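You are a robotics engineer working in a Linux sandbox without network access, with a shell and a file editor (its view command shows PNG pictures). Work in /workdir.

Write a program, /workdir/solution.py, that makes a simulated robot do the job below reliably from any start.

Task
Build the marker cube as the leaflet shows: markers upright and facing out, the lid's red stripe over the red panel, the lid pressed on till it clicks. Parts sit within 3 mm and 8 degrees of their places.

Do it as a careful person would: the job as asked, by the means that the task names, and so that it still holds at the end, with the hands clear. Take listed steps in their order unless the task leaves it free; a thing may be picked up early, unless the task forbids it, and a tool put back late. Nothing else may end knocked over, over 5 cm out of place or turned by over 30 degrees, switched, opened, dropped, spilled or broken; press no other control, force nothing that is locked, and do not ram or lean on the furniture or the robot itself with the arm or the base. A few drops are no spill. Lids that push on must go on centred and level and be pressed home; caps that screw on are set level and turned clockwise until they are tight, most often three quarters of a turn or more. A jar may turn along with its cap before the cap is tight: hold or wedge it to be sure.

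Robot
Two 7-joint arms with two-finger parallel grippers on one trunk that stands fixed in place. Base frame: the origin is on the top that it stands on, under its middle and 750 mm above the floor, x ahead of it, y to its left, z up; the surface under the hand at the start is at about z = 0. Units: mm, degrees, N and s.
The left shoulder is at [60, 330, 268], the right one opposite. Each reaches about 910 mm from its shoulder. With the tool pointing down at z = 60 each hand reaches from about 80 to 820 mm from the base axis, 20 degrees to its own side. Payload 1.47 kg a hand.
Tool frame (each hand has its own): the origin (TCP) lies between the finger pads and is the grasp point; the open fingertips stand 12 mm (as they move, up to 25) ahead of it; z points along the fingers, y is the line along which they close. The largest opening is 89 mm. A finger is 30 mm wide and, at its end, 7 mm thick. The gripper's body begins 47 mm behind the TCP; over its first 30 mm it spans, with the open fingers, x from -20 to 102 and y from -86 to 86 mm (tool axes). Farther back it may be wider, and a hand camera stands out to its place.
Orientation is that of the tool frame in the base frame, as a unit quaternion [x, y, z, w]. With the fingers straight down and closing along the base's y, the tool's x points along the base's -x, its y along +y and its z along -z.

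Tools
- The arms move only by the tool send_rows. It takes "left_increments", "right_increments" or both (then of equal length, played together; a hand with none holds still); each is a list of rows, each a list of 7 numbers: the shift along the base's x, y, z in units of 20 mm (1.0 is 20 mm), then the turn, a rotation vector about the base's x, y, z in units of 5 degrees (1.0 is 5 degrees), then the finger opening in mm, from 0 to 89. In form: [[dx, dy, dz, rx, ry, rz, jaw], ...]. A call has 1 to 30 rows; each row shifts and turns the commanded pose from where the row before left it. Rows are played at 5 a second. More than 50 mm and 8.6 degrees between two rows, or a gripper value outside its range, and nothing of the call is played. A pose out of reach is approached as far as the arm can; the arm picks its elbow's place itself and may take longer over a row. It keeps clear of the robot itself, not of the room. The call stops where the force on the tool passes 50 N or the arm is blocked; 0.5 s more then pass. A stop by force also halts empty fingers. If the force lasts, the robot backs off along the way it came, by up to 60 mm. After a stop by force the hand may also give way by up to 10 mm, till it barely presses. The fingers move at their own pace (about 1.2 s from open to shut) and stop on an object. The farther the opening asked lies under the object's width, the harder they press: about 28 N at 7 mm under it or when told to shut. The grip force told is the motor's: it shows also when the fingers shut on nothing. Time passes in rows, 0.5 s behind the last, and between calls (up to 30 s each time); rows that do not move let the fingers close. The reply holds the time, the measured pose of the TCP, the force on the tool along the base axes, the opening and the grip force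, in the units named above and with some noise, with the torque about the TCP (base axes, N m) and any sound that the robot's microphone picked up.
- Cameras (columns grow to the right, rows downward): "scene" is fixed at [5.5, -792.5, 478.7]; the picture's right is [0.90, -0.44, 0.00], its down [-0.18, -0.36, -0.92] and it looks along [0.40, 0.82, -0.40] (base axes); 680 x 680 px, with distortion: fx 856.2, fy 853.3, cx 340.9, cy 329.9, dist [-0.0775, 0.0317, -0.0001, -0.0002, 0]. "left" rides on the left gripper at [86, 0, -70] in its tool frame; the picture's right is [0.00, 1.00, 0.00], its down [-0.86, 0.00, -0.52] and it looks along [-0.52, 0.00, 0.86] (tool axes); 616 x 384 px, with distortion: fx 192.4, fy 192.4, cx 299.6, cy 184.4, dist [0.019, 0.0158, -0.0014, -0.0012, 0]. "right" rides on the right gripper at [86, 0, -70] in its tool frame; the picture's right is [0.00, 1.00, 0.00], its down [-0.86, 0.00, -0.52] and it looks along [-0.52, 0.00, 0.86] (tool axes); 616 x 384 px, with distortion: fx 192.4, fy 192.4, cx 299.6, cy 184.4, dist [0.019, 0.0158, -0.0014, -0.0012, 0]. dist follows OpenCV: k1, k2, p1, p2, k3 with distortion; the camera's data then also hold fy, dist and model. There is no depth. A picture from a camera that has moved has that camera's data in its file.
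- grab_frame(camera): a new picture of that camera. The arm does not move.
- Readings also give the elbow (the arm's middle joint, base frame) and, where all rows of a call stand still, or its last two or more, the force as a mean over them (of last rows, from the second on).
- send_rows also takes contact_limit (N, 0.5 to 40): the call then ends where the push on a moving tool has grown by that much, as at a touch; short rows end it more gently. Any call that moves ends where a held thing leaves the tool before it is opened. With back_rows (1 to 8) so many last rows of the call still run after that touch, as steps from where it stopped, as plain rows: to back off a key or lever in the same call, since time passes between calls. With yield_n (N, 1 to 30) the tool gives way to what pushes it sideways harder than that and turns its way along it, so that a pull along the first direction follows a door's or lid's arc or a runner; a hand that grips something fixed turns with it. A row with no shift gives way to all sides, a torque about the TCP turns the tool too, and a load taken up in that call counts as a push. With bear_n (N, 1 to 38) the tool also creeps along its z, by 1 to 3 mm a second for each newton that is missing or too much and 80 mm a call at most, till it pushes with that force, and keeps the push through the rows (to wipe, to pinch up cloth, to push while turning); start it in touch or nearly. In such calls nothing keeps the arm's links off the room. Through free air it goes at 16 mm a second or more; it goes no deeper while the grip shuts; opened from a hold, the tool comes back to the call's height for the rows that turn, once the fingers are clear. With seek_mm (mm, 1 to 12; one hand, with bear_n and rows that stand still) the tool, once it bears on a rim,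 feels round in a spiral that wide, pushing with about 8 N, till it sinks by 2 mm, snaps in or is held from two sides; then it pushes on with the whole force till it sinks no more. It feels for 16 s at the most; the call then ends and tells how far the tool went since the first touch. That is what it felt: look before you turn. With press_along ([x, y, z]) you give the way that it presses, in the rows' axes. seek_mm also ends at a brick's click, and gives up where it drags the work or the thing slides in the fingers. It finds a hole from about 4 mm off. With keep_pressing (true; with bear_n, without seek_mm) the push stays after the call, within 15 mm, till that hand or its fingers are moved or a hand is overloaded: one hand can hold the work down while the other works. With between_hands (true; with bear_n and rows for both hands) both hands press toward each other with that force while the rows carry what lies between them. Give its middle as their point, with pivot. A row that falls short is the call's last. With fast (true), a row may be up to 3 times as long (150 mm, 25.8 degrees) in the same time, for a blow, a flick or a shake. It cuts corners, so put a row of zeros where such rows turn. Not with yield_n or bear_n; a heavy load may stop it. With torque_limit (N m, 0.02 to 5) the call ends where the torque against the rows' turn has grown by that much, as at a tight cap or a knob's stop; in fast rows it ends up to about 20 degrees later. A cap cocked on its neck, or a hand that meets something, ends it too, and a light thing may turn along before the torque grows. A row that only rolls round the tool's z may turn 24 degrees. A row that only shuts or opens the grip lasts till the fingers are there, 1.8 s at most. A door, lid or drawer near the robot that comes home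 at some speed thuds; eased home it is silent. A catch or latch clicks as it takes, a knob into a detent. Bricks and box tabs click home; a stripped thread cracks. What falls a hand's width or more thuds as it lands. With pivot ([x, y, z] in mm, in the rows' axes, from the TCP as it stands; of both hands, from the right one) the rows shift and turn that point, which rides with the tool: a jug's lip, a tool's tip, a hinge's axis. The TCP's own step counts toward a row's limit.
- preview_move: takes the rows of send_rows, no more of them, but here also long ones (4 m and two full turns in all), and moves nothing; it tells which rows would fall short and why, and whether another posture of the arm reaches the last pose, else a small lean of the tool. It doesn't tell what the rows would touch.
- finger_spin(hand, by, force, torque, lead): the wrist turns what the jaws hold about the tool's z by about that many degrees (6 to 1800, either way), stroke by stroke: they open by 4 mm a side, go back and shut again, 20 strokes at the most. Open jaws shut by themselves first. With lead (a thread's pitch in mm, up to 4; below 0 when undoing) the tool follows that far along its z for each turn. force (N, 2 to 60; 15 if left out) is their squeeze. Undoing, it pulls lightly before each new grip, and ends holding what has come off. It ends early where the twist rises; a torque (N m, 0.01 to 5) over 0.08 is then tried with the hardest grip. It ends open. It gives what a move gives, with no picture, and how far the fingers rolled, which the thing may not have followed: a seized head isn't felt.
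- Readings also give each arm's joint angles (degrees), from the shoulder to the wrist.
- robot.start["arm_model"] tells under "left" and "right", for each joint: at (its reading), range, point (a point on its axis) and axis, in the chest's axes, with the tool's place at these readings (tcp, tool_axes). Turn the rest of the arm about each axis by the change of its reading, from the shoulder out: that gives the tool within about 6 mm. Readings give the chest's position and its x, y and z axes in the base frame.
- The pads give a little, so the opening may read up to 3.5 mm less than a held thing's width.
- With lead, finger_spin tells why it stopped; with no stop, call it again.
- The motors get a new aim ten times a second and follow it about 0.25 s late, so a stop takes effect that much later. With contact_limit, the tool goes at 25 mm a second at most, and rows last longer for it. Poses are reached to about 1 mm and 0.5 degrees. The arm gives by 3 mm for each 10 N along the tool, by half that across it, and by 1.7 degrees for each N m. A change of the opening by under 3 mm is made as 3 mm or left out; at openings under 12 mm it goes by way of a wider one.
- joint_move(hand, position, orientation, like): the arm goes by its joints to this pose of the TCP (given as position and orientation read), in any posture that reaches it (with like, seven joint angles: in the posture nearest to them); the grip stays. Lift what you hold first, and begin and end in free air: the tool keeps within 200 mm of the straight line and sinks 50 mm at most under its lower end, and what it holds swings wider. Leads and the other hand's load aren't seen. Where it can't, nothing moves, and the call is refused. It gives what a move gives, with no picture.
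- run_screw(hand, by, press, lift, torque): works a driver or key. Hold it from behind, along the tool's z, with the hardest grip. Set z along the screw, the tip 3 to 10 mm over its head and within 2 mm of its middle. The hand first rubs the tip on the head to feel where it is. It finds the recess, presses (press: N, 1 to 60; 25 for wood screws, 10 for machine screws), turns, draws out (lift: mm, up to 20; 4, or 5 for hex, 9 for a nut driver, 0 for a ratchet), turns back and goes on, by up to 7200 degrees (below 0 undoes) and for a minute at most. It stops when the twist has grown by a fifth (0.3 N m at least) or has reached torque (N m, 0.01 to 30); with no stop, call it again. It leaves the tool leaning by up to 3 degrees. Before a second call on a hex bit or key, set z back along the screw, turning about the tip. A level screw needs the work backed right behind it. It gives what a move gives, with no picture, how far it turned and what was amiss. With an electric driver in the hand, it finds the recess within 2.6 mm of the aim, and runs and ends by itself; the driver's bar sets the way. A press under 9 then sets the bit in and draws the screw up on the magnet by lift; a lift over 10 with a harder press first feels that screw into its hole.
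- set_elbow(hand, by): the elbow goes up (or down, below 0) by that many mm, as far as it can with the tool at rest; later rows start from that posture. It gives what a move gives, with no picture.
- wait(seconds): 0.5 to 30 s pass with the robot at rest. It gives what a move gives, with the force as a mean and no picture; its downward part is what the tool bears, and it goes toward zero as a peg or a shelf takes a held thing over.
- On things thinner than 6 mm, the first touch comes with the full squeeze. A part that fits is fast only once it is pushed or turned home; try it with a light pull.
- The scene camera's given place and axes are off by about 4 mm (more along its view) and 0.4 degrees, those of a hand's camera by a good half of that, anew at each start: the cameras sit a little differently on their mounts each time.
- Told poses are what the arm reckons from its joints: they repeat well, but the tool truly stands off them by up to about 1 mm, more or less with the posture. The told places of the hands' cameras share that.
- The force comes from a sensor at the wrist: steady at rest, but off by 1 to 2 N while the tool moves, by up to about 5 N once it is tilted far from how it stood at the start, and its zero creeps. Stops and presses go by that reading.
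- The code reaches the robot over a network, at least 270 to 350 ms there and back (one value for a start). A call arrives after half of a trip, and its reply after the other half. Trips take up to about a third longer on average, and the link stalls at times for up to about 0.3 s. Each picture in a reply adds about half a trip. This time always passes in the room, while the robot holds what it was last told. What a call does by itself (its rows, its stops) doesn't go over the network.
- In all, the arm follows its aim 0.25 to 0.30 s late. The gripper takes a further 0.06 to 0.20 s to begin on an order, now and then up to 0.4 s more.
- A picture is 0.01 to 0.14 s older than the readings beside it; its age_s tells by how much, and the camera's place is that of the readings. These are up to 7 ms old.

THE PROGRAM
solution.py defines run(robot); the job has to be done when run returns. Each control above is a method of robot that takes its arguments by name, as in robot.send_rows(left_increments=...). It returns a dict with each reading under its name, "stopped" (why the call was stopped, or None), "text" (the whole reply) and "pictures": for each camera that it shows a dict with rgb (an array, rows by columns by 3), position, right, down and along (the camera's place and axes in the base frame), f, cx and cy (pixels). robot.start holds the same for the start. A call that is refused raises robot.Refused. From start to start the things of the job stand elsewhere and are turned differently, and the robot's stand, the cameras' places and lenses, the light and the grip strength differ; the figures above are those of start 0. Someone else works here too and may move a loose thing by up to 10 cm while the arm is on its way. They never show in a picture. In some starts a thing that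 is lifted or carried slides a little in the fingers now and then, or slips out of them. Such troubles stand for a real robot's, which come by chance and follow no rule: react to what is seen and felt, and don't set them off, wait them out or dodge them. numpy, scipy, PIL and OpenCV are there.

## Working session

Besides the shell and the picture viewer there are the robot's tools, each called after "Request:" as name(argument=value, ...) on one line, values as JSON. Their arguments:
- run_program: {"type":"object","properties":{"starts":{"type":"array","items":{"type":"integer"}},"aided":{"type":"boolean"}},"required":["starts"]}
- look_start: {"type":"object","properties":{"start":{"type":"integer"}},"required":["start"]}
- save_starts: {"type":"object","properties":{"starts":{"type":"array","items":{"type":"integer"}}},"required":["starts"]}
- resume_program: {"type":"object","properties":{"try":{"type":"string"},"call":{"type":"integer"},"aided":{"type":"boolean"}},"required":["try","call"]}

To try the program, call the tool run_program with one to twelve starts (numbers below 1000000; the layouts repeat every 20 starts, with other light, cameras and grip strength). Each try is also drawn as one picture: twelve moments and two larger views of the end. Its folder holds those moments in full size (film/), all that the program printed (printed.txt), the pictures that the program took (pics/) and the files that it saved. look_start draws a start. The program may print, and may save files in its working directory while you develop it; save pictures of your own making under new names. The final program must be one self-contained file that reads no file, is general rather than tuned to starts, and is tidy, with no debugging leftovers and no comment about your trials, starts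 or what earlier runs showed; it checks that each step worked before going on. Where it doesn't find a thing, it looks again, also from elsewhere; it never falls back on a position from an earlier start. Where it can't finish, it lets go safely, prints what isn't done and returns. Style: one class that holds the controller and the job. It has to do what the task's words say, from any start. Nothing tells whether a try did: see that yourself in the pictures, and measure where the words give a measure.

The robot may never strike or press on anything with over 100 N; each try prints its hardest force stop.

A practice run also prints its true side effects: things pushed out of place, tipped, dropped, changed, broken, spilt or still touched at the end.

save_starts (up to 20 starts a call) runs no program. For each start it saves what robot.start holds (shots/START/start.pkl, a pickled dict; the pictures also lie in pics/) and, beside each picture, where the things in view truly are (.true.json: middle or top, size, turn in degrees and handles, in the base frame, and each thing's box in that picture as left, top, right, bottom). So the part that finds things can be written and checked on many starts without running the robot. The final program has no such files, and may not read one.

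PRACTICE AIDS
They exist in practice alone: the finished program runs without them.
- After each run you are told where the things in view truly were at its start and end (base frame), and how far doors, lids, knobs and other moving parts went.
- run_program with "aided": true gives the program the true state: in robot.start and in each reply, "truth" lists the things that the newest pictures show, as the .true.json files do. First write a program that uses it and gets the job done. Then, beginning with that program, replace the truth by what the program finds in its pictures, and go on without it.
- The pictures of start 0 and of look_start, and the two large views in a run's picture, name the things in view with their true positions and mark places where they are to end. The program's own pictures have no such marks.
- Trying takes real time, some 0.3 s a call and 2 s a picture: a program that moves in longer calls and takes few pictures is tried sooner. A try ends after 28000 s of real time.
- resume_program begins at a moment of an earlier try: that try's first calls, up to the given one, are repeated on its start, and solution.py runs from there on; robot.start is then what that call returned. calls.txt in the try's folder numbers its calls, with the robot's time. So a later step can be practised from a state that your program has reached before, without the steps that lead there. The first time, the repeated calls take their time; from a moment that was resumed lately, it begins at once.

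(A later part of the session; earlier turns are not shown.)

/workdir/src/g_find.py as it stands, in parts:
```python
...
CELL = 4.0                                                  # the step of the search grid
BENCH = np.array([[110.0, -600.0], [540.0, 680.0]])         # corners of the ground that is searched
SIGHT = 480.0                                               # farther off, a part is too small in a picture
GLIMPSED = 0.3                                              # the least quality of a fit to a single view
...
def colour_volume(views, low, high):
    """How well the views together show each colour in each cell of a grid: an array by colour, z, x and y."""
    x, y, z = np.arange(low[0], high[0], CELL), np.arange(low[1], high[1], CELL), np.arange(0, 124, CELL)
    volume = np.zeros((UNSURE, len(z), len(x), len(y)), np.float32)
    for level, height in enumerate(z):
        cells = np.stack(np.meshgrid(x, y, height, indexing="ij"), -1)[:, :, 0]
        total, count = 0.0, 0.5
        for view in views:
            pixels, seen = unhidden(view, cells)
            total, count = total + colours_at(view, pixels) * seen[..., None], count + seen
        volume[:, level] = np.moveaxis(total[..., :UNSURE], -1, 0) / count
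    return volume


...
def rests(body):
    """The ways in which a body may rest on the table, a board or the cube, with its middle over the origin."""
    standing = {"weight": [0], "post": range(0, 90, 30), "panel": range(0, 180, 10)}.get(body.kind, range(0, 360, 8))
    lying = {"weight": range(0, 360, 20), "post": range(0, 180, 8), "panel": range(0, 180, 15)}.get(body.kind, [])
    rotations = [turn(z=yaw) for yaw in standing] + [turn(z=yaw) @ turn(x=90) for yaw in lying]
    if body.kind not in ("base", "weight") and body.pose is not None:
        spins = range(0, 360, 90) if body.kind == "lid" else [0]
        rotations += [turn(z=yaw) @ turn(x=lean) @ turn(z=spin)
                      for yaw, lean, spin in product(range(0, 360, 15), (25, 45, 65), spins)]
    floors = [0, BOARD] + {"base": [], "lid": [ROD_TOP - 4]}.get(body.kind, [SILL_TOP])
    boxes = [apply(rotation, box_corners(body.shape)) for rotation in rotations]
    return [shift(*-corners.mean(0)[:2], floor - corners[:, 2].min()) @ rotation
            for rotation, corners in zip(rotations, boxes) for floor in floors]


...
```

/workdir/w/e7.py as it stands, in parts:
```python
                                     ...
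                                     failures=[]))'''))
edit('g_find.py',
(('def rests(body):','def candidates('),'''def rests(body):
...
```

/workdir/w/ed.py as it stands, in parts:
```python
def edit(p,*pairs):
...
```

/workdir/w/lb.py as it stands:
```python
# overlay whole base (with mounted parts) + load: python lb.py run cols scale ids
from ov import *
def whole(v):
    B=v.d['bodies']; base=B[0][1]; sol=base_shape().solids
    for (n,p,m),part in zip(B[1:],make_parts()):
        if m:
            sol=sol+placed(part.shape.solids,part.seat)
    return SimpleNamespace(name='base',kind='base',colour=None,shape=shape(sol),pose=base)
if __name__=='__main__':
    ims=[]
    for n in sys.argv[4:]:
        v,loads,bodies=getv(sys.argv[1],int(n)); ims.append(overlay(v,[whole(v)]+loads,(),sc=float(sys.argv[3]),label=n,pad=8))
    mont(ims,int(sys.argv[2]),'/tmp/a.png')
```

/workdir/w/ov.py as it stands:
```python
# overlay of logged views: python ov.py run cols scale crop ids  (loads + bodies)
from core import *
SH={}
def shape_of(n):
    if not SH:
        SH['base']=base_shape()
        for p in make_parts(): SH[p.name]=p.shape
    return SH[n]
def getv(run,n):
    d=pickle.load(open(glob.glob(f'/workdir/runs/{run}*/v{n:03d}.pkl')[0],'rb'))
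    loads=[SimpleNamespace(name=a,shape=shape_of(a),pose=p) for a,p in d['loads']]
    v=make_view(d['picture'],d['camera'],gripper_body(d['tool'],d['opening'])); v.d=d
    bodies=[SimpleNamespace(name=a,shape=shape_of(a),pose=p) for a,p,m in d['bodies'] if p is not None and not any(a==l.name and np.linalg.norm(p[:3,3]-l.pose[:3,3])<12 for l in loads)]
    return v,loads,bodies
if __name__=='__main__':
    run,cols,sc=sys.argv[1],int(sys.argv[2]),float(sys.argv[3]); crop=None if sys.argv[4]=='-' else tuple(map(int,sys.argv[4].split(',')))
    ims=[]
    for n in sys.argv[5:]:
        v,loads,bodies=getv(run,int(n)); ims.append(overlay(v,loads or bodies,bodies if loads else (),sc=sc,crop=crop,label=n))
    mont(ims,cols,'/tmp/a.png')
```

```bash
cd /workdir; cat src/h_plan.py src/f_grip.py src/c_parts.py; cat w/f3.py; cat w/build.py
```

```text
# ---------------------------------------------------------------- the arms

HANDS = ("left", "right")
OTHER = {"left": "right", "right": "left"}
SIDE = {"left": 1, "right": -1}
SHOULDERS = {hand: np.array([60.0, 330.0 * SIDE[hand], 268.0]) for hand in HANDS}
PARKED = {hand: tool_pose((250, 530 * SIDE[hand], 340), 120 * SIDE[hand]) for hand in HANDS}
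VIEWPOINTS = ((330, 400, 300, 90), (300, 380, 220, 180), (330, 200, 220, 90), (330, 130, 240, 0))
SURVEY = {hand: [tool_pose((x, y * SIDE[hand], z), yaw * SIDE[hand]) for x, y, z, yaw in VIEWPOINTS] for hand in HANDS}
CLEAR_HEIGHT = 128.0        # over everything on the bench, the finished cube included


def azimuth(hand, pose):
    return bearing(pose[:3, 3] - SHOULDERS[hand])


def twist(hand, pose):
    """How far the wrist is rolled from its middle, where the camera is on the side away from the shoulder."""
    return wrap(tool_yaw(pose) - azimuth(hand, pose) - 180)


def route(hand, start, goal, height):
    """Short legs that lead up to a height, across and down, rolling the wrist the way that keeps it off its limit."""
    first, last = (raised(pose, max(0, height - pose[2, 3])) for pose in (start, goal))
    roll = twist(hand, last) - twist(hand, first)
    leans = [turn(z=-tool_yaw(pose)) @ shift(*-pose[:3, 3]) @ pose for pose in (first, last)]
    count = int(max(abs(roll) / 32, gap(first, last) / 135)) + 1
    poses = []
    for share in np.arange(1, count + 1) / count:
        place = shift(*(first[:3, 3] * (1 - share) + last[:3, 3] * share))
        yaw = azimuth(hand, place) + 180 + twist(hand, first) + share * roll
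        poses.append(place @ turn(z=yaw) @ nudged(leans[0], share * step_between(*leans)))
    return ([[first]] * int(first[2, 3] > start[2, 3] + 3) + [poses[index:index + 2] for index in range(0, count, 2)]
            + [[goal]] * int(last[2, 3] > goal[2, 3]))


def strain(hand, pose):
    """How near a pose brings the arm, elbow up, to the ends of its reach and travel or to the other shoulder."""
    along = pose[:3, 2]
    wrist = pose[:3, 3] - 247 * along - SHOULDERS[hand]
    outward = heading(bearing(wrist))
    joint = wrist - 76 * unit(outward - (outward @ along) * along)
    span = np.linalg.norm(joint)
    bend = np.arccos(np.clip((span ** 2 + 360 ** 2 - 298 ** 2) / (2 * span * 360), -1, 1))
    slope = np.arcsin(joint[2] / span) - bend - np.radians(12.4)
    hinge = np.cross(np.cos(slope) * outward + np.sin(slope) * UP, along)
    flex = np.degrees(np.arcsin(np.linalg.norm(hinge)))
    flipped = hinge @ np.cross(UP, outward) < -0.15
    roll = SIDE[hand] * np.degrees(np.arctan2(hinge @ pose[:3, 0], -hinge @ pose[:3, 1]))
    apart = gap(pose @ shift(z=-90), shift(*SHOULDERS[OTHER[hand]]))
    excess = [(145 - span) / 8, (120 - span) / 2, (span - 590) / 20, (span - 625) / 2, (22 - flex) / 4, 4 * flipped,
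              (roll - 95) / 15, (-roll - 130) / 10, (abs(roll) - 152) / 2, (205 - apart) / 3]
    return np.maximum(excess, 0).sum() + abs(roll + 50) / 300 + span / 1000


# ---------------------------------------------------------------- choosing grips

PITCHES = (0, -20, 20, -35, 35, -50, 50)

# How far aside and how much higher a part may be gripped where its neighbours leave no room.
MAKESHIFTS = {"post": [(-10, 6), (10, 6)], "panel": [(-28, 8), (28, 8), (0, 18)]}


def gripper_blocks(grip):
    """The gripper as blocks seen along the fingers, mirrored in y: middle, half sizes and how far ahead they end.

    The first block is the room through which a fingertip shuts.
    """
    inner, tip = grip.opening / 2, finger_reach(grip.opening)
    sweep = (inner + 7 - grip.width / 2) / 2
    return np.array([(0, inner + 7 - sweep, 15, sweep, tip), (0, inner + 7, 15, 7, tip - 13),
                     (0, inner + 22, 15, 17, tip - 37), (0, inner + 34, 15, 14, -35), (0, 0, 30, 53, -47),
                     (90, 0, 16, 15, -58), (55, 0, 25, 7, -80), (-40, 0, 14, 17, -87), (0, 0, 45, 45, -153)])


def body_points(body):
    inside = [grid_in(solid.centre - solid.half, solid.centre + solid.half, 8) for solid in body.shape.solids]
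    return apply(body.pose, np.vstack([body.shape.edges[::3, :3], *inside]))


def obstacle_points(hand, bodies):
    """Points all over the bodies, the arms' columns, the other arm's shoulder and the pole between them."""
    own, other = SHOULDERS[hand], SHOULDERS[OTHER[hand]]
    columns = [place * [1, 1, 0] + radius * heading(angle) + height * UP
               for place, radius, foot in ((own, 62, 0), (other, 62, 0), (other, 108, 180), (UP, 30, 0))
               for angle in range(0, 360, 10) for height in range(foot, 360, 20)]
    return np.vstack([columns, *map(body_points, bodies)])


def clearance(pose, grip, obstacles):
    """How near the gripper comes to obstacles on its way to a pose."""
    blocks = gripper_blocks(grip)
    local = apply(inverse(pose), obstacles)
    local = local[(abs(local[:, :2]) < 125).all(1) & (local[:, 2] < 45)]
    local[:, 1] = abs(local[:, 1])
    aside = (abs(local[:, None, :2] - blocks[:, :2]) - blocks[:, 2:4]).max(-1)
    return np.maximum(aside, local[:, None, 2] - blocks[:, 4]).min(initial=50)


def crowding(pose, grip, obstacles, back):
    """The cost of coming near obstacles, the boards and the clutter behind x = back."""
    corners = apply(pose, [(x + a * wide, b * (y + long), front)
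                           for x, y, wide, long, front in gripper_blocks(grip) for a, b in CORNERS])
    beyond = np.max(corners[:, 0] - 0.7 * corners[:, 2]) - back
    room = min(clearance(pose, grip, obstacles), corners[2 * len(CORNERS):, 2].min() - BOARD)
    return max(0, 12 - room) / 8 + 1.5 * max(0, 4 - room) + 4 * max(0, -room) + max(0, beyond) / 12


def top_grip(part, yaw, pitch=0, aside=0, higher=0):
    """A grip from the top; its pose is the tool's in the part's frame.

    With a makeshift grip a part can't be put in, only moved to where it is easier to take.
    """
    kind = KINDS[part.kind]
    tips = tool_pose(aside * heading(yaw) + UP * (kind.tips + higher + 0.17 * abs(pitch)), yaw, pitch)
    return SimpleNamespace(pose=tips @ shift(z=-finger_reach(kind.width)), width=kind.width, opening=kind.opening,
                           depth=part.shape.high[2] - kind.tips + 0.2 * abs(pitch), spare=4, spin=None,
                           pitch='%d/%d/%d' % (pitch, aside, higher) if pitch or aside or higher else 0,  #dev
                           makeshift=abs(pitch) > kind.pitch or higher > 5)


def side_grip(part, spin, roll=0, pitch=0, higher=0):
    """A grip from the side, which leaves the top free for the other hand unless it is makeshift."""
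    side, length, on_ends = SIDE_GRIPS[part.kind], part.shape.high[2], roll % 180 != 0
    width, height = (length, length / 2) if on_ends else (side.width, side.height + higher)
    tips = (turn(z=spin) @ tool_pose((0, -side.past, height), -90, 90) @ turn(z=roll)
            @ shift(x=0.2 * pitch, z=-0.17 * abs(pitch)) @ turn(y=pitch))
    return SimpleNamespace(pose=tips @ shift(z=-finger_reach(width)), width=width, opening=min(89, width + 13),
                           depth=part.shape.high[1] + side.past + 0.2 * abs(pitch), spare=side.past, spin=spin,
                           pitch='s%d/%d/%d' % (pitch, roll, higher),  #dev
                           makeshift=on_ends or pitch != 0 or higher != 0)


def needs_laying(part):
    """A panel that has fallen may stand on any edge; it is laid flat, and its face looked at as it is handed over."""
    return part.kind == "panel" and part.fallen


def rest_pose(part, grip):
    """How a part that was taken with a grip is set down over the origin."""
    if grip.spin is not None:
        return shift(*-middle(part)[:2]) @ part.pose
    return turn(x=30) if needs_laying(part) else np.eye(4)


def grips(part):
    """The grips with which the fingers point roughly down on a part as it rests."""
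    kind, found = KINDS[part.kind], []
    if tilt(part.pose) < 45:
        places = [(0, 6 if needs_laying(part) else 0), *MAKESHIFTS.get(part.kind, [])]
        pitches = PITCHES[:5] if part.kind == "panel" else PITCHES
        found += [top_grip(part, yaw, pitch, *place) for yaw, pitch, place in product(kind.turns, pitches, places)]
    if tilt(part.pose) > 25 and part.kind in SIDE_GRIPS:
        spin = min(kind.turns, key=lambda spin: (part.pose @ side_grip(part, spin).pose)[2, 2])
        found += [side_grip(part, spin, roll, pitch) for roll, pitch in product(range(0, 360, 90), PITCHES)]
        found += [side_grip(part, spin, roll, higher=30) for roll in (0, 180) if part.kind == "post"]
    return [grip for grip in found if tilt(part.pose @ grip.pose) > 125]


def meeting(giver, part, grip, base):
    """Where a part is handed over, leaning toward the other hand and away from the base; and that hand's grip."""
    spin = (0 if giver == "left" else 180) - grip.spin
    place = max((shift(270, y * SIDE[giver], 160) for y in (0, 120)), key=lambda place: gap(place, base.pose))
    return place @ turn(x=45 * SIDE[giver]) @ turn(z=spin), top_grip(part, 180 - spin, higher=2)


def seat_turns(part):
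    """The turns about its own axis with which a part fits its seat."""
    return KINDS[part.kind].turns if part.kind in ("weight", "post") else (0,)

# ---------------------------------------------------------------- the gripper

CAMERA_MOUNT = shift(85.8, 0, -70.7) @ turn(y=-31.1) @ turn(z=90)


def finger_reach(opening):
    """How far the fingertips stand ahead of the TCP; the fingers swing on links 55 mm long."""
    return np.sqrt(55 ** 2 - (opening / 2 - 8.2) ** 2) - 30


def gripper_body(pose, opening):
    """The parts of the gripper that hide things from its camera, a little oversize."""
    tip, inner = finger_reach(opening), opening / 2 - 1
    solids = [box(UNSURE, (0, 0, -90), (76, 110, 86))]
    for side in (-1, 1):
        solids += [box(UNSURE, (0, side * (inner + 5), tip - 24), (34, 10, 52)),
                   box(UNSURE, (0, side * (inner + 8), tip - 39), (34, 16, 40)),
                   box(UNSURE, (0, side * (inner + 17), tip - 55), (38, 30, 40))]
    return SimpleNamespace(shape=shape(solids), pose=pose)


DECK = 14.5            # height of the base plate, on which weights and posts stand
SILL_TOP = 18.5        # height of the coloured sills, on which the panels stand
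ROD_TOP = 102.0
ROD_PITCH = 46.0       # rods, sills and panels lie this far from the middle
RING_PITCH = 18.0
POST_LENGTH = 80.0
PANEL_WIDTH, PANEL_HEIGHT = 82.0, 74.0
LID_PLATE, LID_HEIGHT, LID_KNOB = 8.0, 21.0, 48.0
BOARD = 8.0            # thickness of the kitting boards

SIDES = {RED: 0, BLUE: 90, GREEN: 180, YELLOW: 270}    # each side's turn from the red one, which faces -y
CORNERS = list(product((-1, 1), repeat=2))
RINGS = {(-1, -1): YELLOW, (-1, 1): YELLOW, (1, 1): DARK, (1, -1): UNSURE}
MARKERS = {RED: ("0111", "0000", "1111", "0011"), GREEN: ("0111", "0101", "0001", "1011"),
           BLUE: ("1001", "1100", "1010", "1110"), YELLOW: ("1101", "0011", "1100", "1001")}


def base_shape(parts=()):
    """The base with the given parts in their seats."""
    solids = [box(LIGHT, (0, 0, DECK / 2), (110, 110, DECK))]
    for colour, side in SIDES.items():
        centre = ROD_PITCH * heading(side - 90) + UP * (DECK + SILL_TOP) / 2
        solids.append(box(colour, centre, (*((18, 73) if side % 180 else (73, 18)), SILL_TOP - DECK)))
    for (x, y), colour in RINGS.items():
        solids.append(tube(colour, (x * RING_PITCH, y * RING_PITCH, DECK + 3), 28.7, 6, 22.9))
        solids.append(tube(UNSURE, (x * ROD_PITCH, y * ROD_PITCH, (DECK + ROD_TOP) / 2), 5, ROD_TOP - DECK))
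    return shape(solids + [solid for part in parts for solid in placed(part.shape.solids, part.seat)])


def weight_shape(colour):
    return shape([tube(colour, (0, 0, 12.3), 21.2, 24.6), tube(colour, (0, 0, 32), 13.2, 15.2)], 1.5)


def post_shape():
    solids = [box(DARK, (x * 5.75, y * 5.75, POST_LENGTH / 2), (5.9, 5.9, POST_LENGTH)) for x, y in CORNERS]
    return shape(solids + [box(DARK, (0, 0, POST_LENGTH / 2), (8.7, 8.7, POST_LENGTH))], 1.5)


def panel_shape(colour):
    """A panel stands on its origin; its marker faces -y."""
    middle = np.array([0, -2, PANEL_HEIGHT / 2])
    return shape([box(colour, (0, 0, PANEL_HEIGHT / 2), (PANEL_WIDTH, 4, PANEL_HEIGHT)),
                  box(LIGHT, middle, (46.4, 0.01, 46.4)),
                  *marker(middle, (1, 0, 0), UP, 36, MARKERS[colour])])


def lid_shape():
    """The lid lies on its origin; its stripe is toward -y."""
    solids = [box(LIGHT, (0, 0, LID_PLATE / 2), (110, 110, LID_PLATE)),
              box(LIGHT, (0, 0, LID_HEIGHT / 2), (LID_KNOB, LID_KNOB, LID_HEIGHT)),
              box(RED, (0, -44, LID_PLATE), (64, 16, 0.02)),
              *marker(UP * LID_HEIGHT, (1, 0, 0), (0, 1, 0), 37.4, ("1011", "0000", "0110", "1111"))]
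    holes = [tube(DARK, (x * ROD_PITCH, y * ROD_PITCH, LID_PLATE), 5.5, 0.02) for x, y in CORNERS]
    return shape(solids + holes)


def holder_shape(kind):
    """The peg or the pair of rails that keeps a part upright on its board."""
    if kind == "post":
        return shape([tube(DARK, (0, 0, 7), 5, 14)])
    return shape([box(DARK, (0, side * 4.7, 7), (60, 4, 14)) for side in (-1, 1)])


# How each kind of part is taken from the top: its width there, the fingertips' height over its foot, the opening to
# come down with, the turns of the hand that fit it and the greatest pitch with which it can be put in; how far over
# its seat it first meets the cube, below which height it has gone in, and whether it may feel round for its seat.
KINDS = {"weight": SimpleNamespace(width=14, tips=27, opening=28, turns=range(0, 360, 15), pitch=20,
                                   entry=6, home=2.5, seeks=True),
         "post": SimpleNamespace(width=18, tips=52, opening=32, turns=range(0, 360, 90), pitch=20,
                                 entry=ROD_TOP - DECK, home=25, seeks=False),
         "panel": SimpleNamespace(width=4, tips=46, opening=22, turns=(0, 180), pitch=35,
                                  entry=DECK + POST_LENGTH - SILL_TOP, home=25, seeks=False),
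         "lid": SimpleNamespace(width=LID_KNOB, tips=LID_PLATE + 1.5, opening=66, turns=range(0, 360, 90), pitch=0,
                                entry=ROD_TOP - DECK - POST_LENGTH, home=3.5, seeks=True)}

# How a part that lies is taken from the side: its width there, how far from its foot the fingers grip, and how far
# their tips pass its axis.
SIDE_GRIPS = {"weight": SimpleNamespace(width=22, height=12, past=6),
              "post": SimpleNamespace(width=18, height=25, past=5),
              "panel": SimpleNamespace(width=PANEL_WIDTH, height=PANEL_HEIGHT / 2, past=2.5)}


def make_base():
    return SimpleNamespace(name="base", kind="base", colour=None, shape=base_shape(), pose=None, lost=True)


def make_parts():
    """The parts in the order in which they go in, each with its seat in the base."""
    metals, parts = {YELLOW: "brass", DARK: "steel"}, []

    def add(name, kind, colour, part_shape, seat):
        parts.append(SimpleNamespace(name=name, kind=kind, colour=colour, shape=part_shape, seat=seat, pose=None,
                                     number=len(parts), lost=True, fallen=False, mounted=False, attempts=0,
                                     failures=[]))

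    for (x, y), ring in RINGS.items():
        if ring in metals:
            seat = shift(x * RING_PITCH, y * RING_PITCH, DECK)
            add(f"{metals[ring]} weight", "weight", ring, weight_shape(ring), seat)
    for x, y in CORNERS:
        add("corner post", "post", DARK, post_shape(), shift(x * ROD_PITCH, y * ROD_PITCH, DECK))
    for name, colour in (("yellow", YELLOW), ("green", GREEN), ("blue", BLUE), ("red", RED)):
        seat = turn(z=SIDES[colour]) @ shift(0, -ROD_PITCH, SILL_TOP)
        add(f"{name} panel", "panel", colour, panel_shape(colour), seat)
    add("lid", "lid", None, lid_shape(), shift(z=DECK + POST_LENGTH))
    return parts
# replay a local search: python f3.py run name v1 v2 ...   (name with _ for space)
from ov import *
from lb import whole
import time
def replay(run,name,ids,verbose=True):
    V=[getv(run,n)[0] for n in ids]; v=V[0]; B=v.d['bodies']; parts=make_parts()
    k=next(i for i,(n,p,m) in enumerate(B[1:]) if not m and n==name)
    part=parts[k]; part.pose=B[k+1][1]
    others=[whole(v)]+[at(q,p) for i,(q,(n,p,m)) in enumerate(zip(parts,B[1:])) if not m and i!=k and p is not None]
    place=middle(part); low,high=np.clip([place[:2]-180,place[:2]+180],*BENCH) if len(ids)<5 else BENCH
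    t=time.time(); f=find(part,V,others,colour_volume(V,low,high),low)
    print(run,name,f and (middle(f).round(1),round(tilt(f.pose)),round(f.quality,2)),'T%.0f'%(time.time()-t),[(t['centre'],t['yaw'],t['tilt']) for w in V[:1] for t in w.d['truth'] if name.split()[0] in t['name'] and name.split()[-1] in t['name'] and 'centre' in t])
    return V,f,others
if __name__=='__main__':
    V,f,others=replay(sys.argv[1],sys.argv[2].replace('_',' '),list(map(int,sys.argv[3:])))
    if f: mont([overlay(v,[f],others,sc=3,pad=40) for v in V[:6]],3,'/tmp/a.png')
import glob,sys,re
src=''.join(open(f).read().rstrip('\n')+'\n\n' for f in sorted(glob.glob('/workdir/src/[a-z]_*.py')))
src=re.sub(r'\n+(\n(?:def |class |# -----))',r'\n\n\1',src)
src=re.sub(r'(# -{64} .*)\n+(def |class )',r'\1\n\n\2',src)
if sys.argv[1]=='final':
    src=''.join(l for l in src.splitlines(True) if not l.rstrip().endswith('#dev')).rstrip('\n')+'\n'
else:
    src+='\n'+open('/workdir/w/devhead.py').read()+'\n'+open(f'/workdir/w/{sys.argv[1]}.py').read()
open('/workdir/solution.py','w').write(src); compile(src,'s','exec'); print(len(src.splitlines()),'lines')
```

```bash
cd /workdir/w; cat > /tmp/e.py <<'E'
from ed import edit
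edit('g_find.py',
 ("SIGHT = 480.0 ", "CEILING = 124.0                                             # the height up to which it is searched\nSIGHT = 480.0 "),
 ("np.arange(0, 124, CELL)","np.arange(0, CEILING, CELL)"),
 ("for rotation, corners in zip(rotations, boxes) for floor in floors]","for rotation, corners in zip(rotations, boxes) for floor in floors\n            if floor + np.ptp(corners[:, 2]) < CEILING]"))
E
PYTHONPATH=. python /tmp/e.py; cd ..; python w/build.py lift; ls runs | tail -12; for s in 341 343 351 357; do grep -n "view\|VIEW" runs/024_start$s/printed.txt | tail -4 | cut -c1-160; done; cat w/lift.py
```

```text
1646 lines
023_start337
023_start339
024_start340
024_start341
024_start342
024_start343
024_start344
024_start346
024_start348
024_start350
024_start351
024_start357
23:    quality = self.spot(body, views, *corners)
25:    found = find(body, views, self.bodies(body), volume, low)
23:    quality = self.spot(body, views, *corners)
25:    found = find(body, views, self.bodies(body), volume, low)
23:    quality = self.spot(body, views, *corners)
25:    found = find(body, views, self.bodies(body), volume, low)
23:    quality = self.spot(body, views, *corners)
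25:    found = find(body, views, self.bodies(body), volume, low)
exec(open('/workdir/w/drop.py').read().split('def run(')[0])
import os
ODD=int(os.getcwd()[-1])%2 if os.getcwd()[-1].isdigit() else 0
DROP_P=dict(weight=0,post=.25,panel=.1,lid=1) if ODD else dict(weight=0,post=.35,panel=.6,lid=0)
class Lifter(Dropper):
    SKIP=('weight',) if ODD else ('weight','lid')
    lids=0
    def close_on(s,hand,part,grip,**o):
        first=id(part) not in s.done
        load=super().close_on(hand,part,grip,**o)
        if first and s.count is not None: s.count=int(s.rng.integers(9,14))
        if part.kind=='lid' and s.lids<2: s.lids+=1; s.count=int(s.rng.integers(12,24))
        return load
def run(robot):
    log(os.getcwd()); Lifter(Counting(robot)).build()
```

```bash
cd /workdir/w; for s in "341 66 67 68" "343 75 76 77" "351 68 69 70" "357 90 91 92"; do set -- $s; python f3.py 024_start$1 lid $2 $3 $4 2>&1 | cut -c1-250; cp /tmp/a.png /tmp/a_$1.png; done
```

```text
024_start341 lid (array([237.5, -76.1,  55.6]), 1, 0.83) T3 [([271.0, -220.0, 19.0], -75.0, 180)]
024_start343 lid None T8 [([314.0, 215.0, 112.0], -83.0, 9)]
024_start351 lid None T3 [([324.0, -55.0, 109.0], 94.0, 5)]
024_start357 lid None T7 [([373.0, 107.0, 11.0], 59.0, 180)]
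```

```bash
cd /workdir/w; cat lv.py; for s in 341 343 351 357; do grep -n "DROP lid" -A25 ../runs/024_start$s/log*.txt 2>/dev/null | cut -c1-200 | head -30; done; ls ../runs/024_start341 | head
```

```text
from core import *
def lv(run,n):
    d=pickle.load(open(glob.glob(f'/workdir/runs/{run}*/v{n:03d}.pkl')[0],'rb'))
    v=make_view(d['picture'],d['camera'],gripper_body(d['tool'],d['opening'])); v.d=d; return v
def pic(run,n,crop=None,sc=1,gamma=.65):
    d=pickle.load(open(glob.glob(f'/workdir/runs/{run}*/v{n:03d}.pkl')[0],'rb'))
    return show(d['picture'],crop,sc,gamma,str(n))
if __name__=='__main__':
    run,cols,sc=sys.argv[1],int(sys.argv[2]),float(sys.argv[3]); crop=None if sys.argv[4]=='-' else tuple(map(int,sys.argv[4].split(',')))
    mont([pic(run,int(n),crop,sc) for n in sys.argv[5:]],cols,'/tmp/a.png')
474:DROP lid [ 286. -136.  161.] None
475-  mv306 r t595 [ 286.8 -135.5  160.4] y-87 e [-0.2 -0.7  0.2  0.2 -0.1  0.2] F [-0.4 -0.8 -0.7] o 38.4 0.1 J [44, -30, -3, 156, -2, 53, -52]  
476-PRINT lid: it slipped out of the fingers
477-TROUBLE lid it slipped out of the fingers
478-==== lid
479-  mv307 r t597 [ 279.9 -128.6  215. ] y-50 e [-0.5  0.2  0.2  0.1  0.3 -0.1] F [-0.4 -0.9 -0.7] o 38.4 0.1 J [52, -34, -8, 150, -5, 65, -84]  
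480-  view 66 right
481-  mv309 r t600 [ 289.3 -129.5  214.7] y-110 e [-0.3 -0.  -0.2 -0.2  0.1  0. ] F [-0.1 -1.3 -0.8] o 38.4 0.1 J [38, -32, 3, 148, 2, 64, -31]  
482-  mv310 r t602 [ 294.3 -129.3  214.8] y-139 e [-0.1  0.6 -0.1 -0.1 -0.3  0.1] F [ 0.1 -0.9 -0.7] o 38.4 0.1 J [33, -32, 7, 148, 4, 64, -3]  
483-  view 67 right
484-  mv312 r t605 [ 293.8 -139.2  215.2] y-200 e [ 0.2 -0.1  0.3  0.4  0.1 -0.2] F [ 0.1 -1.1 -0.6] o 38.4 0.1 J [20, -35, 17, 149, 11, 65, 49]  
485-  mv313 r t607 [ 293.3 -143.9  214.9] y-230 e [-0.   0.1  0.  -0.1  0.  -0. ] F [-0.4 -0.5 -0.6] o 38.4 0.0 J [13, -37, 22, 149, 14, 66, 75]  
486-  view 68 right
560:DROP lid [320. 175. 152.] None
561-  mv373 l t710 [319.6 174.5 151.3] y-262 e [ 0.  -0.8  0.2  0.3  0.2  0. ] F [ 0.   0.4 -0.2] o 38.3 0.1 J [8, -29, 23, 156, 13, 53, -61]  
562-PRINT lid: it slipped out of the fingers
563-TROUBLE lid it slipped out of the fingers
564-==== lid
565-  mv374 l t711 [320.3 175.4 155.6] y-262 e [0.7 0.9 0.1 0.  0.  0. ] F [ 0.3  0.2 -0.4] o 38.3 0.0 J [8, -30, 22, 155, 13, 54, -62]  
566-  mv375 l t714 [314.1 165.7 214.4] y59 e [-0.4 -0.2 -0.1 -0.  -0.2 -0.2] F [ 0.3  0.3 -0.3] o 38.3 0.1 J [18, -34, 13, 149, 8, 64, -95]  
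567-  view 75 left
568-  mv377 l t717 [323.8 168.1 214.1] y-240 e [ 0.4 -0.  -0.4  0.1 -0.   0.5] F [ 0.2  0.3 -0.4] o 38.3 0.0 J [4, -34, 25, 148, 15, 65, -42]  
569-  mv378 l t718 [328.4 169.1 214.5] y-211 e [ 0.3 -0.2 -0.1 -0.2 -0.3 -0.3] F [ 0.1  0.1 -0.3] o 38.3 0.0 J [-3, -36, 30, 147, 19, 66, -17]  
570-  mv379 l t720 [328.7 169.2 214.5] y-211 e [ 0.6 -0.1 -0.1 -0.2 -0.3 -0.5] F [ 0.2  0.3 -0.4] o 38.3 0.0 J [2, -34, 26, 147, 16, 65, -14] elbow 
571-  view 76 left
572-  mv381 l t723 [325.6 178.  214.4] y-151 e [-0.4 -0.4 -0.1 -0.2  0.1  0.1] F [ 0.2  0.3 -0.4] o 38.3 0.0 J [-10, -40, 35, 148, 23, 68, 38]  
573-  mv382 l t724 [326.  178.3 215.2] y-151 e [-0.  -0.1  0.7 -0.3  0.1 -0.1] F [ 0.2  0.1 -0.5] o 38.3 0.2 J [6, -35, 21, 148, 13, 65, 47] elbow 
574-  mv383 l t726 [324.9 183.2 213.6] y-120 e [ 0.2  0.2 -0.9 -0.1 -0.1  0.5] F [ 0.2  0.3 -0.2] o 38.3 0.0 J [-1, -37, 26, 149, 17, 66, 73]  
575-  view 77 left
500:DROP lid [332.  27. 160.] None
501-  mv326 l t591 [333.3  26.3 159.3] y-267 e [ 0.  -0.4 -0.3  0.1 -0.1  0.1] F [ 0.4  0.2 -0.5] o 38.4 0.0 J [35, -7, 13, 136, 2, 50, -41]  
502-PRINT lid: it slipped out of the fingers
503-TROUBLE lid it slipped out of the fingers
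504-==== lid
505-  mv327 l t593 [325.6  19.4 215. ] y42 e [-0.3  0.2  0.4 -0.3 -0.1  0.2] F [ 0.2  0.2 -0.6] o 38.4 0.1 J [39, -11, 10, 131, 2, 60, -90]  
506-  view 68 left
507-  mv329 l t596 [335.2  18.1 214.4] y-258 e [ 0.  -0.7 -0.3 -0.2  0.2 -0.2] F [ 0.2  0.1 -0.4] o 38.4 0.0 J [33, -10, 15, 129, 3, 60, -32]  
508-  mv330 l t598 [340.   19.2 214.4] y-228 e [ 0.1  0.7 -0.2  0.1  0.2  0.2] F [ 0.5  0.2 -0.5] o 38.4 0.1 J [30, -9, 17, 129, 3, 60, -2]  
509-  view 69 left
510-  mv332 l t601 [340.8  28.1 214.4] y-169 e [ 0.3 -0.  -0.1  0.   0.2 -0.5] F [ 0.3  0.2 -0.3] o 38.4 0.1 J [25, -11, 21, 130, 4, 60, 55]  
511-  mv333 l t603 [341.2  32.  214.3] y-138 e [ 0.5 -0.6 -0.3  0.2 -0.2  0.3] F [ 0.5  0.2 -0.3] o 38.4 0.1 J [22, -12, 24, 130, 5, 60, 85]  
512-  view 70 left
667:DROP lid [353.  -4. 151.] None
668-  mv459 l t866 [351.5  -4.1 149.9] y59 e [-0.3 -0.7  0.1 -0.1  0.1 -0.4] F [0.  0.3 0.1] o 38.4 0.0 J [16, 1, 32, 130, -1, 50, -71]  
669-PRINT lid: it slipped out of the fingers
670-TROUBLE lid it slipped out of the fingers
671-  mv460 l t867 [351.6  -3.7 155.2] y59 e [ 0.1  0.4 -0.2  0.1 -0.1 -0. ] F [0.2 0.4 0. ] o 38.4 0.0 J [16, 0, 32, 129, 0, 50, -72]  
672-==== lid
673-  mv461 l t870 [310.6 209.4 229.7] y69 e [ 0.1 -0.4  0.7  0.1  0.1 -0. ] F [0.4 0.2 0.6] o 38.4 0.0 J [10, -40, 13, 150, 9, 70, -94]  
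674-  mv462 l t872 [269.6 424.3 302.1] y-255 e [ 0.1  1.1 -0.5 -0.1 -0.2  0.3] F [0.1 0.2 0.1] o 38.4 0.1 J [-12, -51, -8, 144, -6, 86, -92]  
675-  mv463 l t874 [248.6 529.4 339.1] y-240 e [-0.3 -0.6 -0.3 -0.1  0.2  0.1] F [-0.1 -0.1  0. ] o 38.4 0.1 J [-19, -42, -18, 132, -12, 89, -92]  
676-  mv464 r t876 [ 287.1 -316.5  289.6] y-78 e [-1.   0.7 -0.8 -0.2  0.3 -0.3] F [-0.1  0.2  0.3] o 22.1 0.0 J [3, -51, 0, 147, 0, 85, -99]  
677-  mv465 r t880 [ 326.8 -105.8  241. ] y-47 e [ 0.8 -1.3  0.9  0.1 -0.2  0. ] F [-0.1  0.2  0.3] o 22.1 0.1 J [18, -26, 19, 138, 9, 66, -101]  
678-  mv466 r t882 [344.7   2.2 214.4] y-42 e [-0.3  0.3 -0.6  0.3  0.   0.1] F [-0.4  0.5  0.3] o 22.1 0.1 J [20, -6, 28, 125, 3, 60, -92]  
679-  view 90 right
680-  mv468 r t885 [354.1   2.2 215.4] y-102 e [-0.2 -0.4  0.6  0.  -0.  -0. ] F [-0.2  0.3  0.3] o 22.1 0.0 J [18, -5, 30, 124, 3, 60, -32]  
681-  mv469 r t886 [354.4   2.  215.4] y-102 e [ 0.1 -0.6  0.6  0.1  0.1  0.1] F [-0.3  0.4  0.2] o 22.1 0.0 J [18, -5, 30, 124, 3, 60, -32] elbow 
682-  mv470 r t888 [359.1   4.1 215.2] y-132 e [-0.   1.2  0.2  0.  -0.1 -0.1] F [-0.2  0.2  0.3] o 22.1 0.0 J [16, -4, 31, 123, 2, 60, -2]  
683-  mv471 r t890 [359.2   4.1 215.2] y-132 e [ 0.1  1.2  0.2  0.  -0.1 -0.1] F [-0.1  0.2  0.2] o 22.1 0.0 J [16, -4, 31, 123, 2, 60, -2] elbow 
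684-  view 91 right
685-  mv473 r t893 [359.9  -6.8 214.8] y-192 e [ 0.2 -0.7 -0.2  0.2  0.4  0. ] F [-0.1  0.4  0.3] o 22.1 0.0 J [14, -5, 32, 124, 4, 60, 56]  
686-  mv474 r t894 [359.9  -6.7 214.8] y-192 e [ 0.2 -0.6 -0.2  0.2  0.2  0.2] F [0.1 0.4 0.3] o 22.1 0.0 J [14, -5, 32, 124, 4, 60, 56] elbow 
687-  mv475 r t896 [359.3 -10.9 214.8] y-222 e [-0.6  0.4 -0.2  0.   0.1 -0.2] F [0.  0.4 0.1] o 22.1 0.0 J [12, -6, 34, 125, 4, 60, 86]  
688-  mv476 r t897 [359.4 -10.8 214.9] y-222 e [-0.5  0.5 -0.1  0.   0.1 -0. ] F [0.  0.2 0.1] o 22.1 0.0 J [12, -6, 34, 125, 4, 60, 86] elbow 
689-  view 92 right
calls.txt
film
film.png
log.txt
pics
printed.txt
solution.py
texts.txt
v001.pkl
v002.pkl
```

View /tmp/a_341.png

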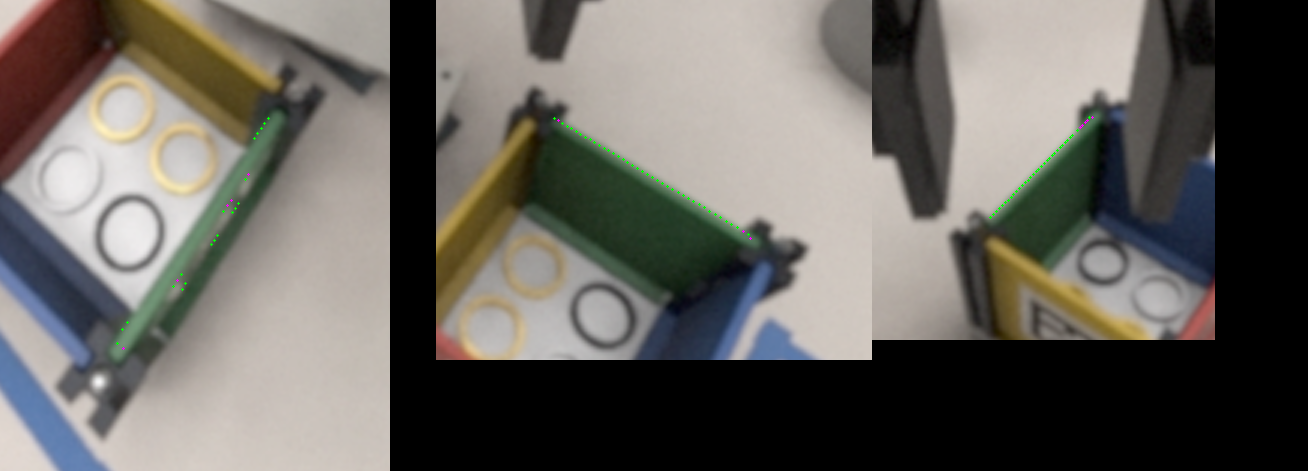

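```bash
cd /workdir/w; cat lb.py | head -20; sed -i 's/B=v.d\[.bodies.\]; parts=make_parts()/B=v.d["bodies"]; parts=[q for q in make_parts() if q.name in [b[0] for b in B]]/' f3.py; sed -i 's/parts=make_parts()/parts=[q for q in make_parts() if q.name in [b[0] for b in v.d["bodies"]]]/' lb.py; for s in "341 66 67 68" "343 75 76 77" "351 68 69 70" "357 90 91 92"; do set -- $s; rm -f /tmp/a.png; python f3.py 024_start$1 lid $2 $3 $4 2>&1 | cut -c1-250; cp /tmp/a.png /tmp/a_$1.png; done
```

```text
# overlay whole base (with mounted parts) + load: python lb.py run cols scale ids
from ov import *
def whole(v):
    B=v.d['bodies']; base=B[0][1]; sol=base_shape().solids
    for (n,p,m),part in zip(B[1:],make_parts()):
        if m:
            sol=sol+placed(part.shape.solids,part.seat)
    return SimpleNamespace(name='base',kind='base',colour=None,shape=shape(sol),pose=base)
if __name__=='__main__':
    ims=[]
    for n in sys.argv[4:]:
        v,loads,bodies=getv(sys.argv[1],int(n)); ims.append(overlay(v,[whole(v)]+loads,(),sc=float(sys.argv[3]),label=n,pad=8))
    mont(ims,int(sys.argv[2]),'/tmp/a.png')
024_start341 lid None T4 [([271.0, -220.0, 19.0], -75.0, 180)]
024_start343 lid (array([314.4, 217.1, 113.1]), 9, 0.83) T2 [([314.0, 215.0, 112.0], -83.0, 9)]
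024_start351 lid (array([323.4, -54.3, 109.9]), 5, 0.88) T2 [([324.0, -55.0, 109.0], 94.0, 5)]
024_start357 lid None T3 [([373.0, 107.0, 11.0], 59.0, 180)]cp: cannot stat '/tmp/a.png': No such file or directory
cp: cannot stat '/tmp/a.png': No such file or directory
```

```bash
cd /workdir; rm -rf /tmp/src_025; cp -r src /tmp/src_025; python w/build.py final; awk 'length>120' solution.py | wc -l; grep -n "log(\|log_\|#dev\| P(" solution.py; python -m pyflakes solution.py 2>&1 | head; grep -c "^class " solution.py; cat w/slips.py | head -30; python w/slips.py 2>&1 | tail -30
```

```text
1574 lines
0
python3.13: No module named pyflakes
1
import sys,glob,re
for d in sorted(sum((glob.glob(f'/workdir/runs/{a}*') for a in sys.argv[1:]),[])):
    L=[l for l in open(d+'/log.txt').read().split('\n') if not l.startswith(('PRINT','  view'))]
    for i,l in enumerate(L):
        if l.startswith('TROUBLE') and 'slipped' in l and not any(x.startswith('DROP') for x in L[i-3:i]):
            mv=[x for x in L[:i] if x.startswith('  mv')]
            m=re.match(r'  mv(\d+) (\w) t(\d+) \[([^\]]*)\]',mv[-1]); t=int(m.group(3))
            # grip time
            for x in mv[-2::-1]:
                k=re.match(r'  mv(\d+) (\w) t(\d+) \[([^\]]*)\].* o (\S+) (\S+)',x)
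                if k.group(2)==m.group(2):
                    if float(k.group(6))<5: break
                    g=k
            nxt=next((x for x in L[i:i+60] if x.startswith('spot') and "'" in x),'')
            print(d[-12:],l[8:22].split(' it')[0],'dt',t-int(g.group(3)),'at',[round(float(v)) for v in m.group(4).split()],'from',[round(float(v)) for v in g.group(4).split()],'->',re.sub(r'\.\d+','',nxt[nxt.find("'")+1:nxt.rfind("'")]))
```

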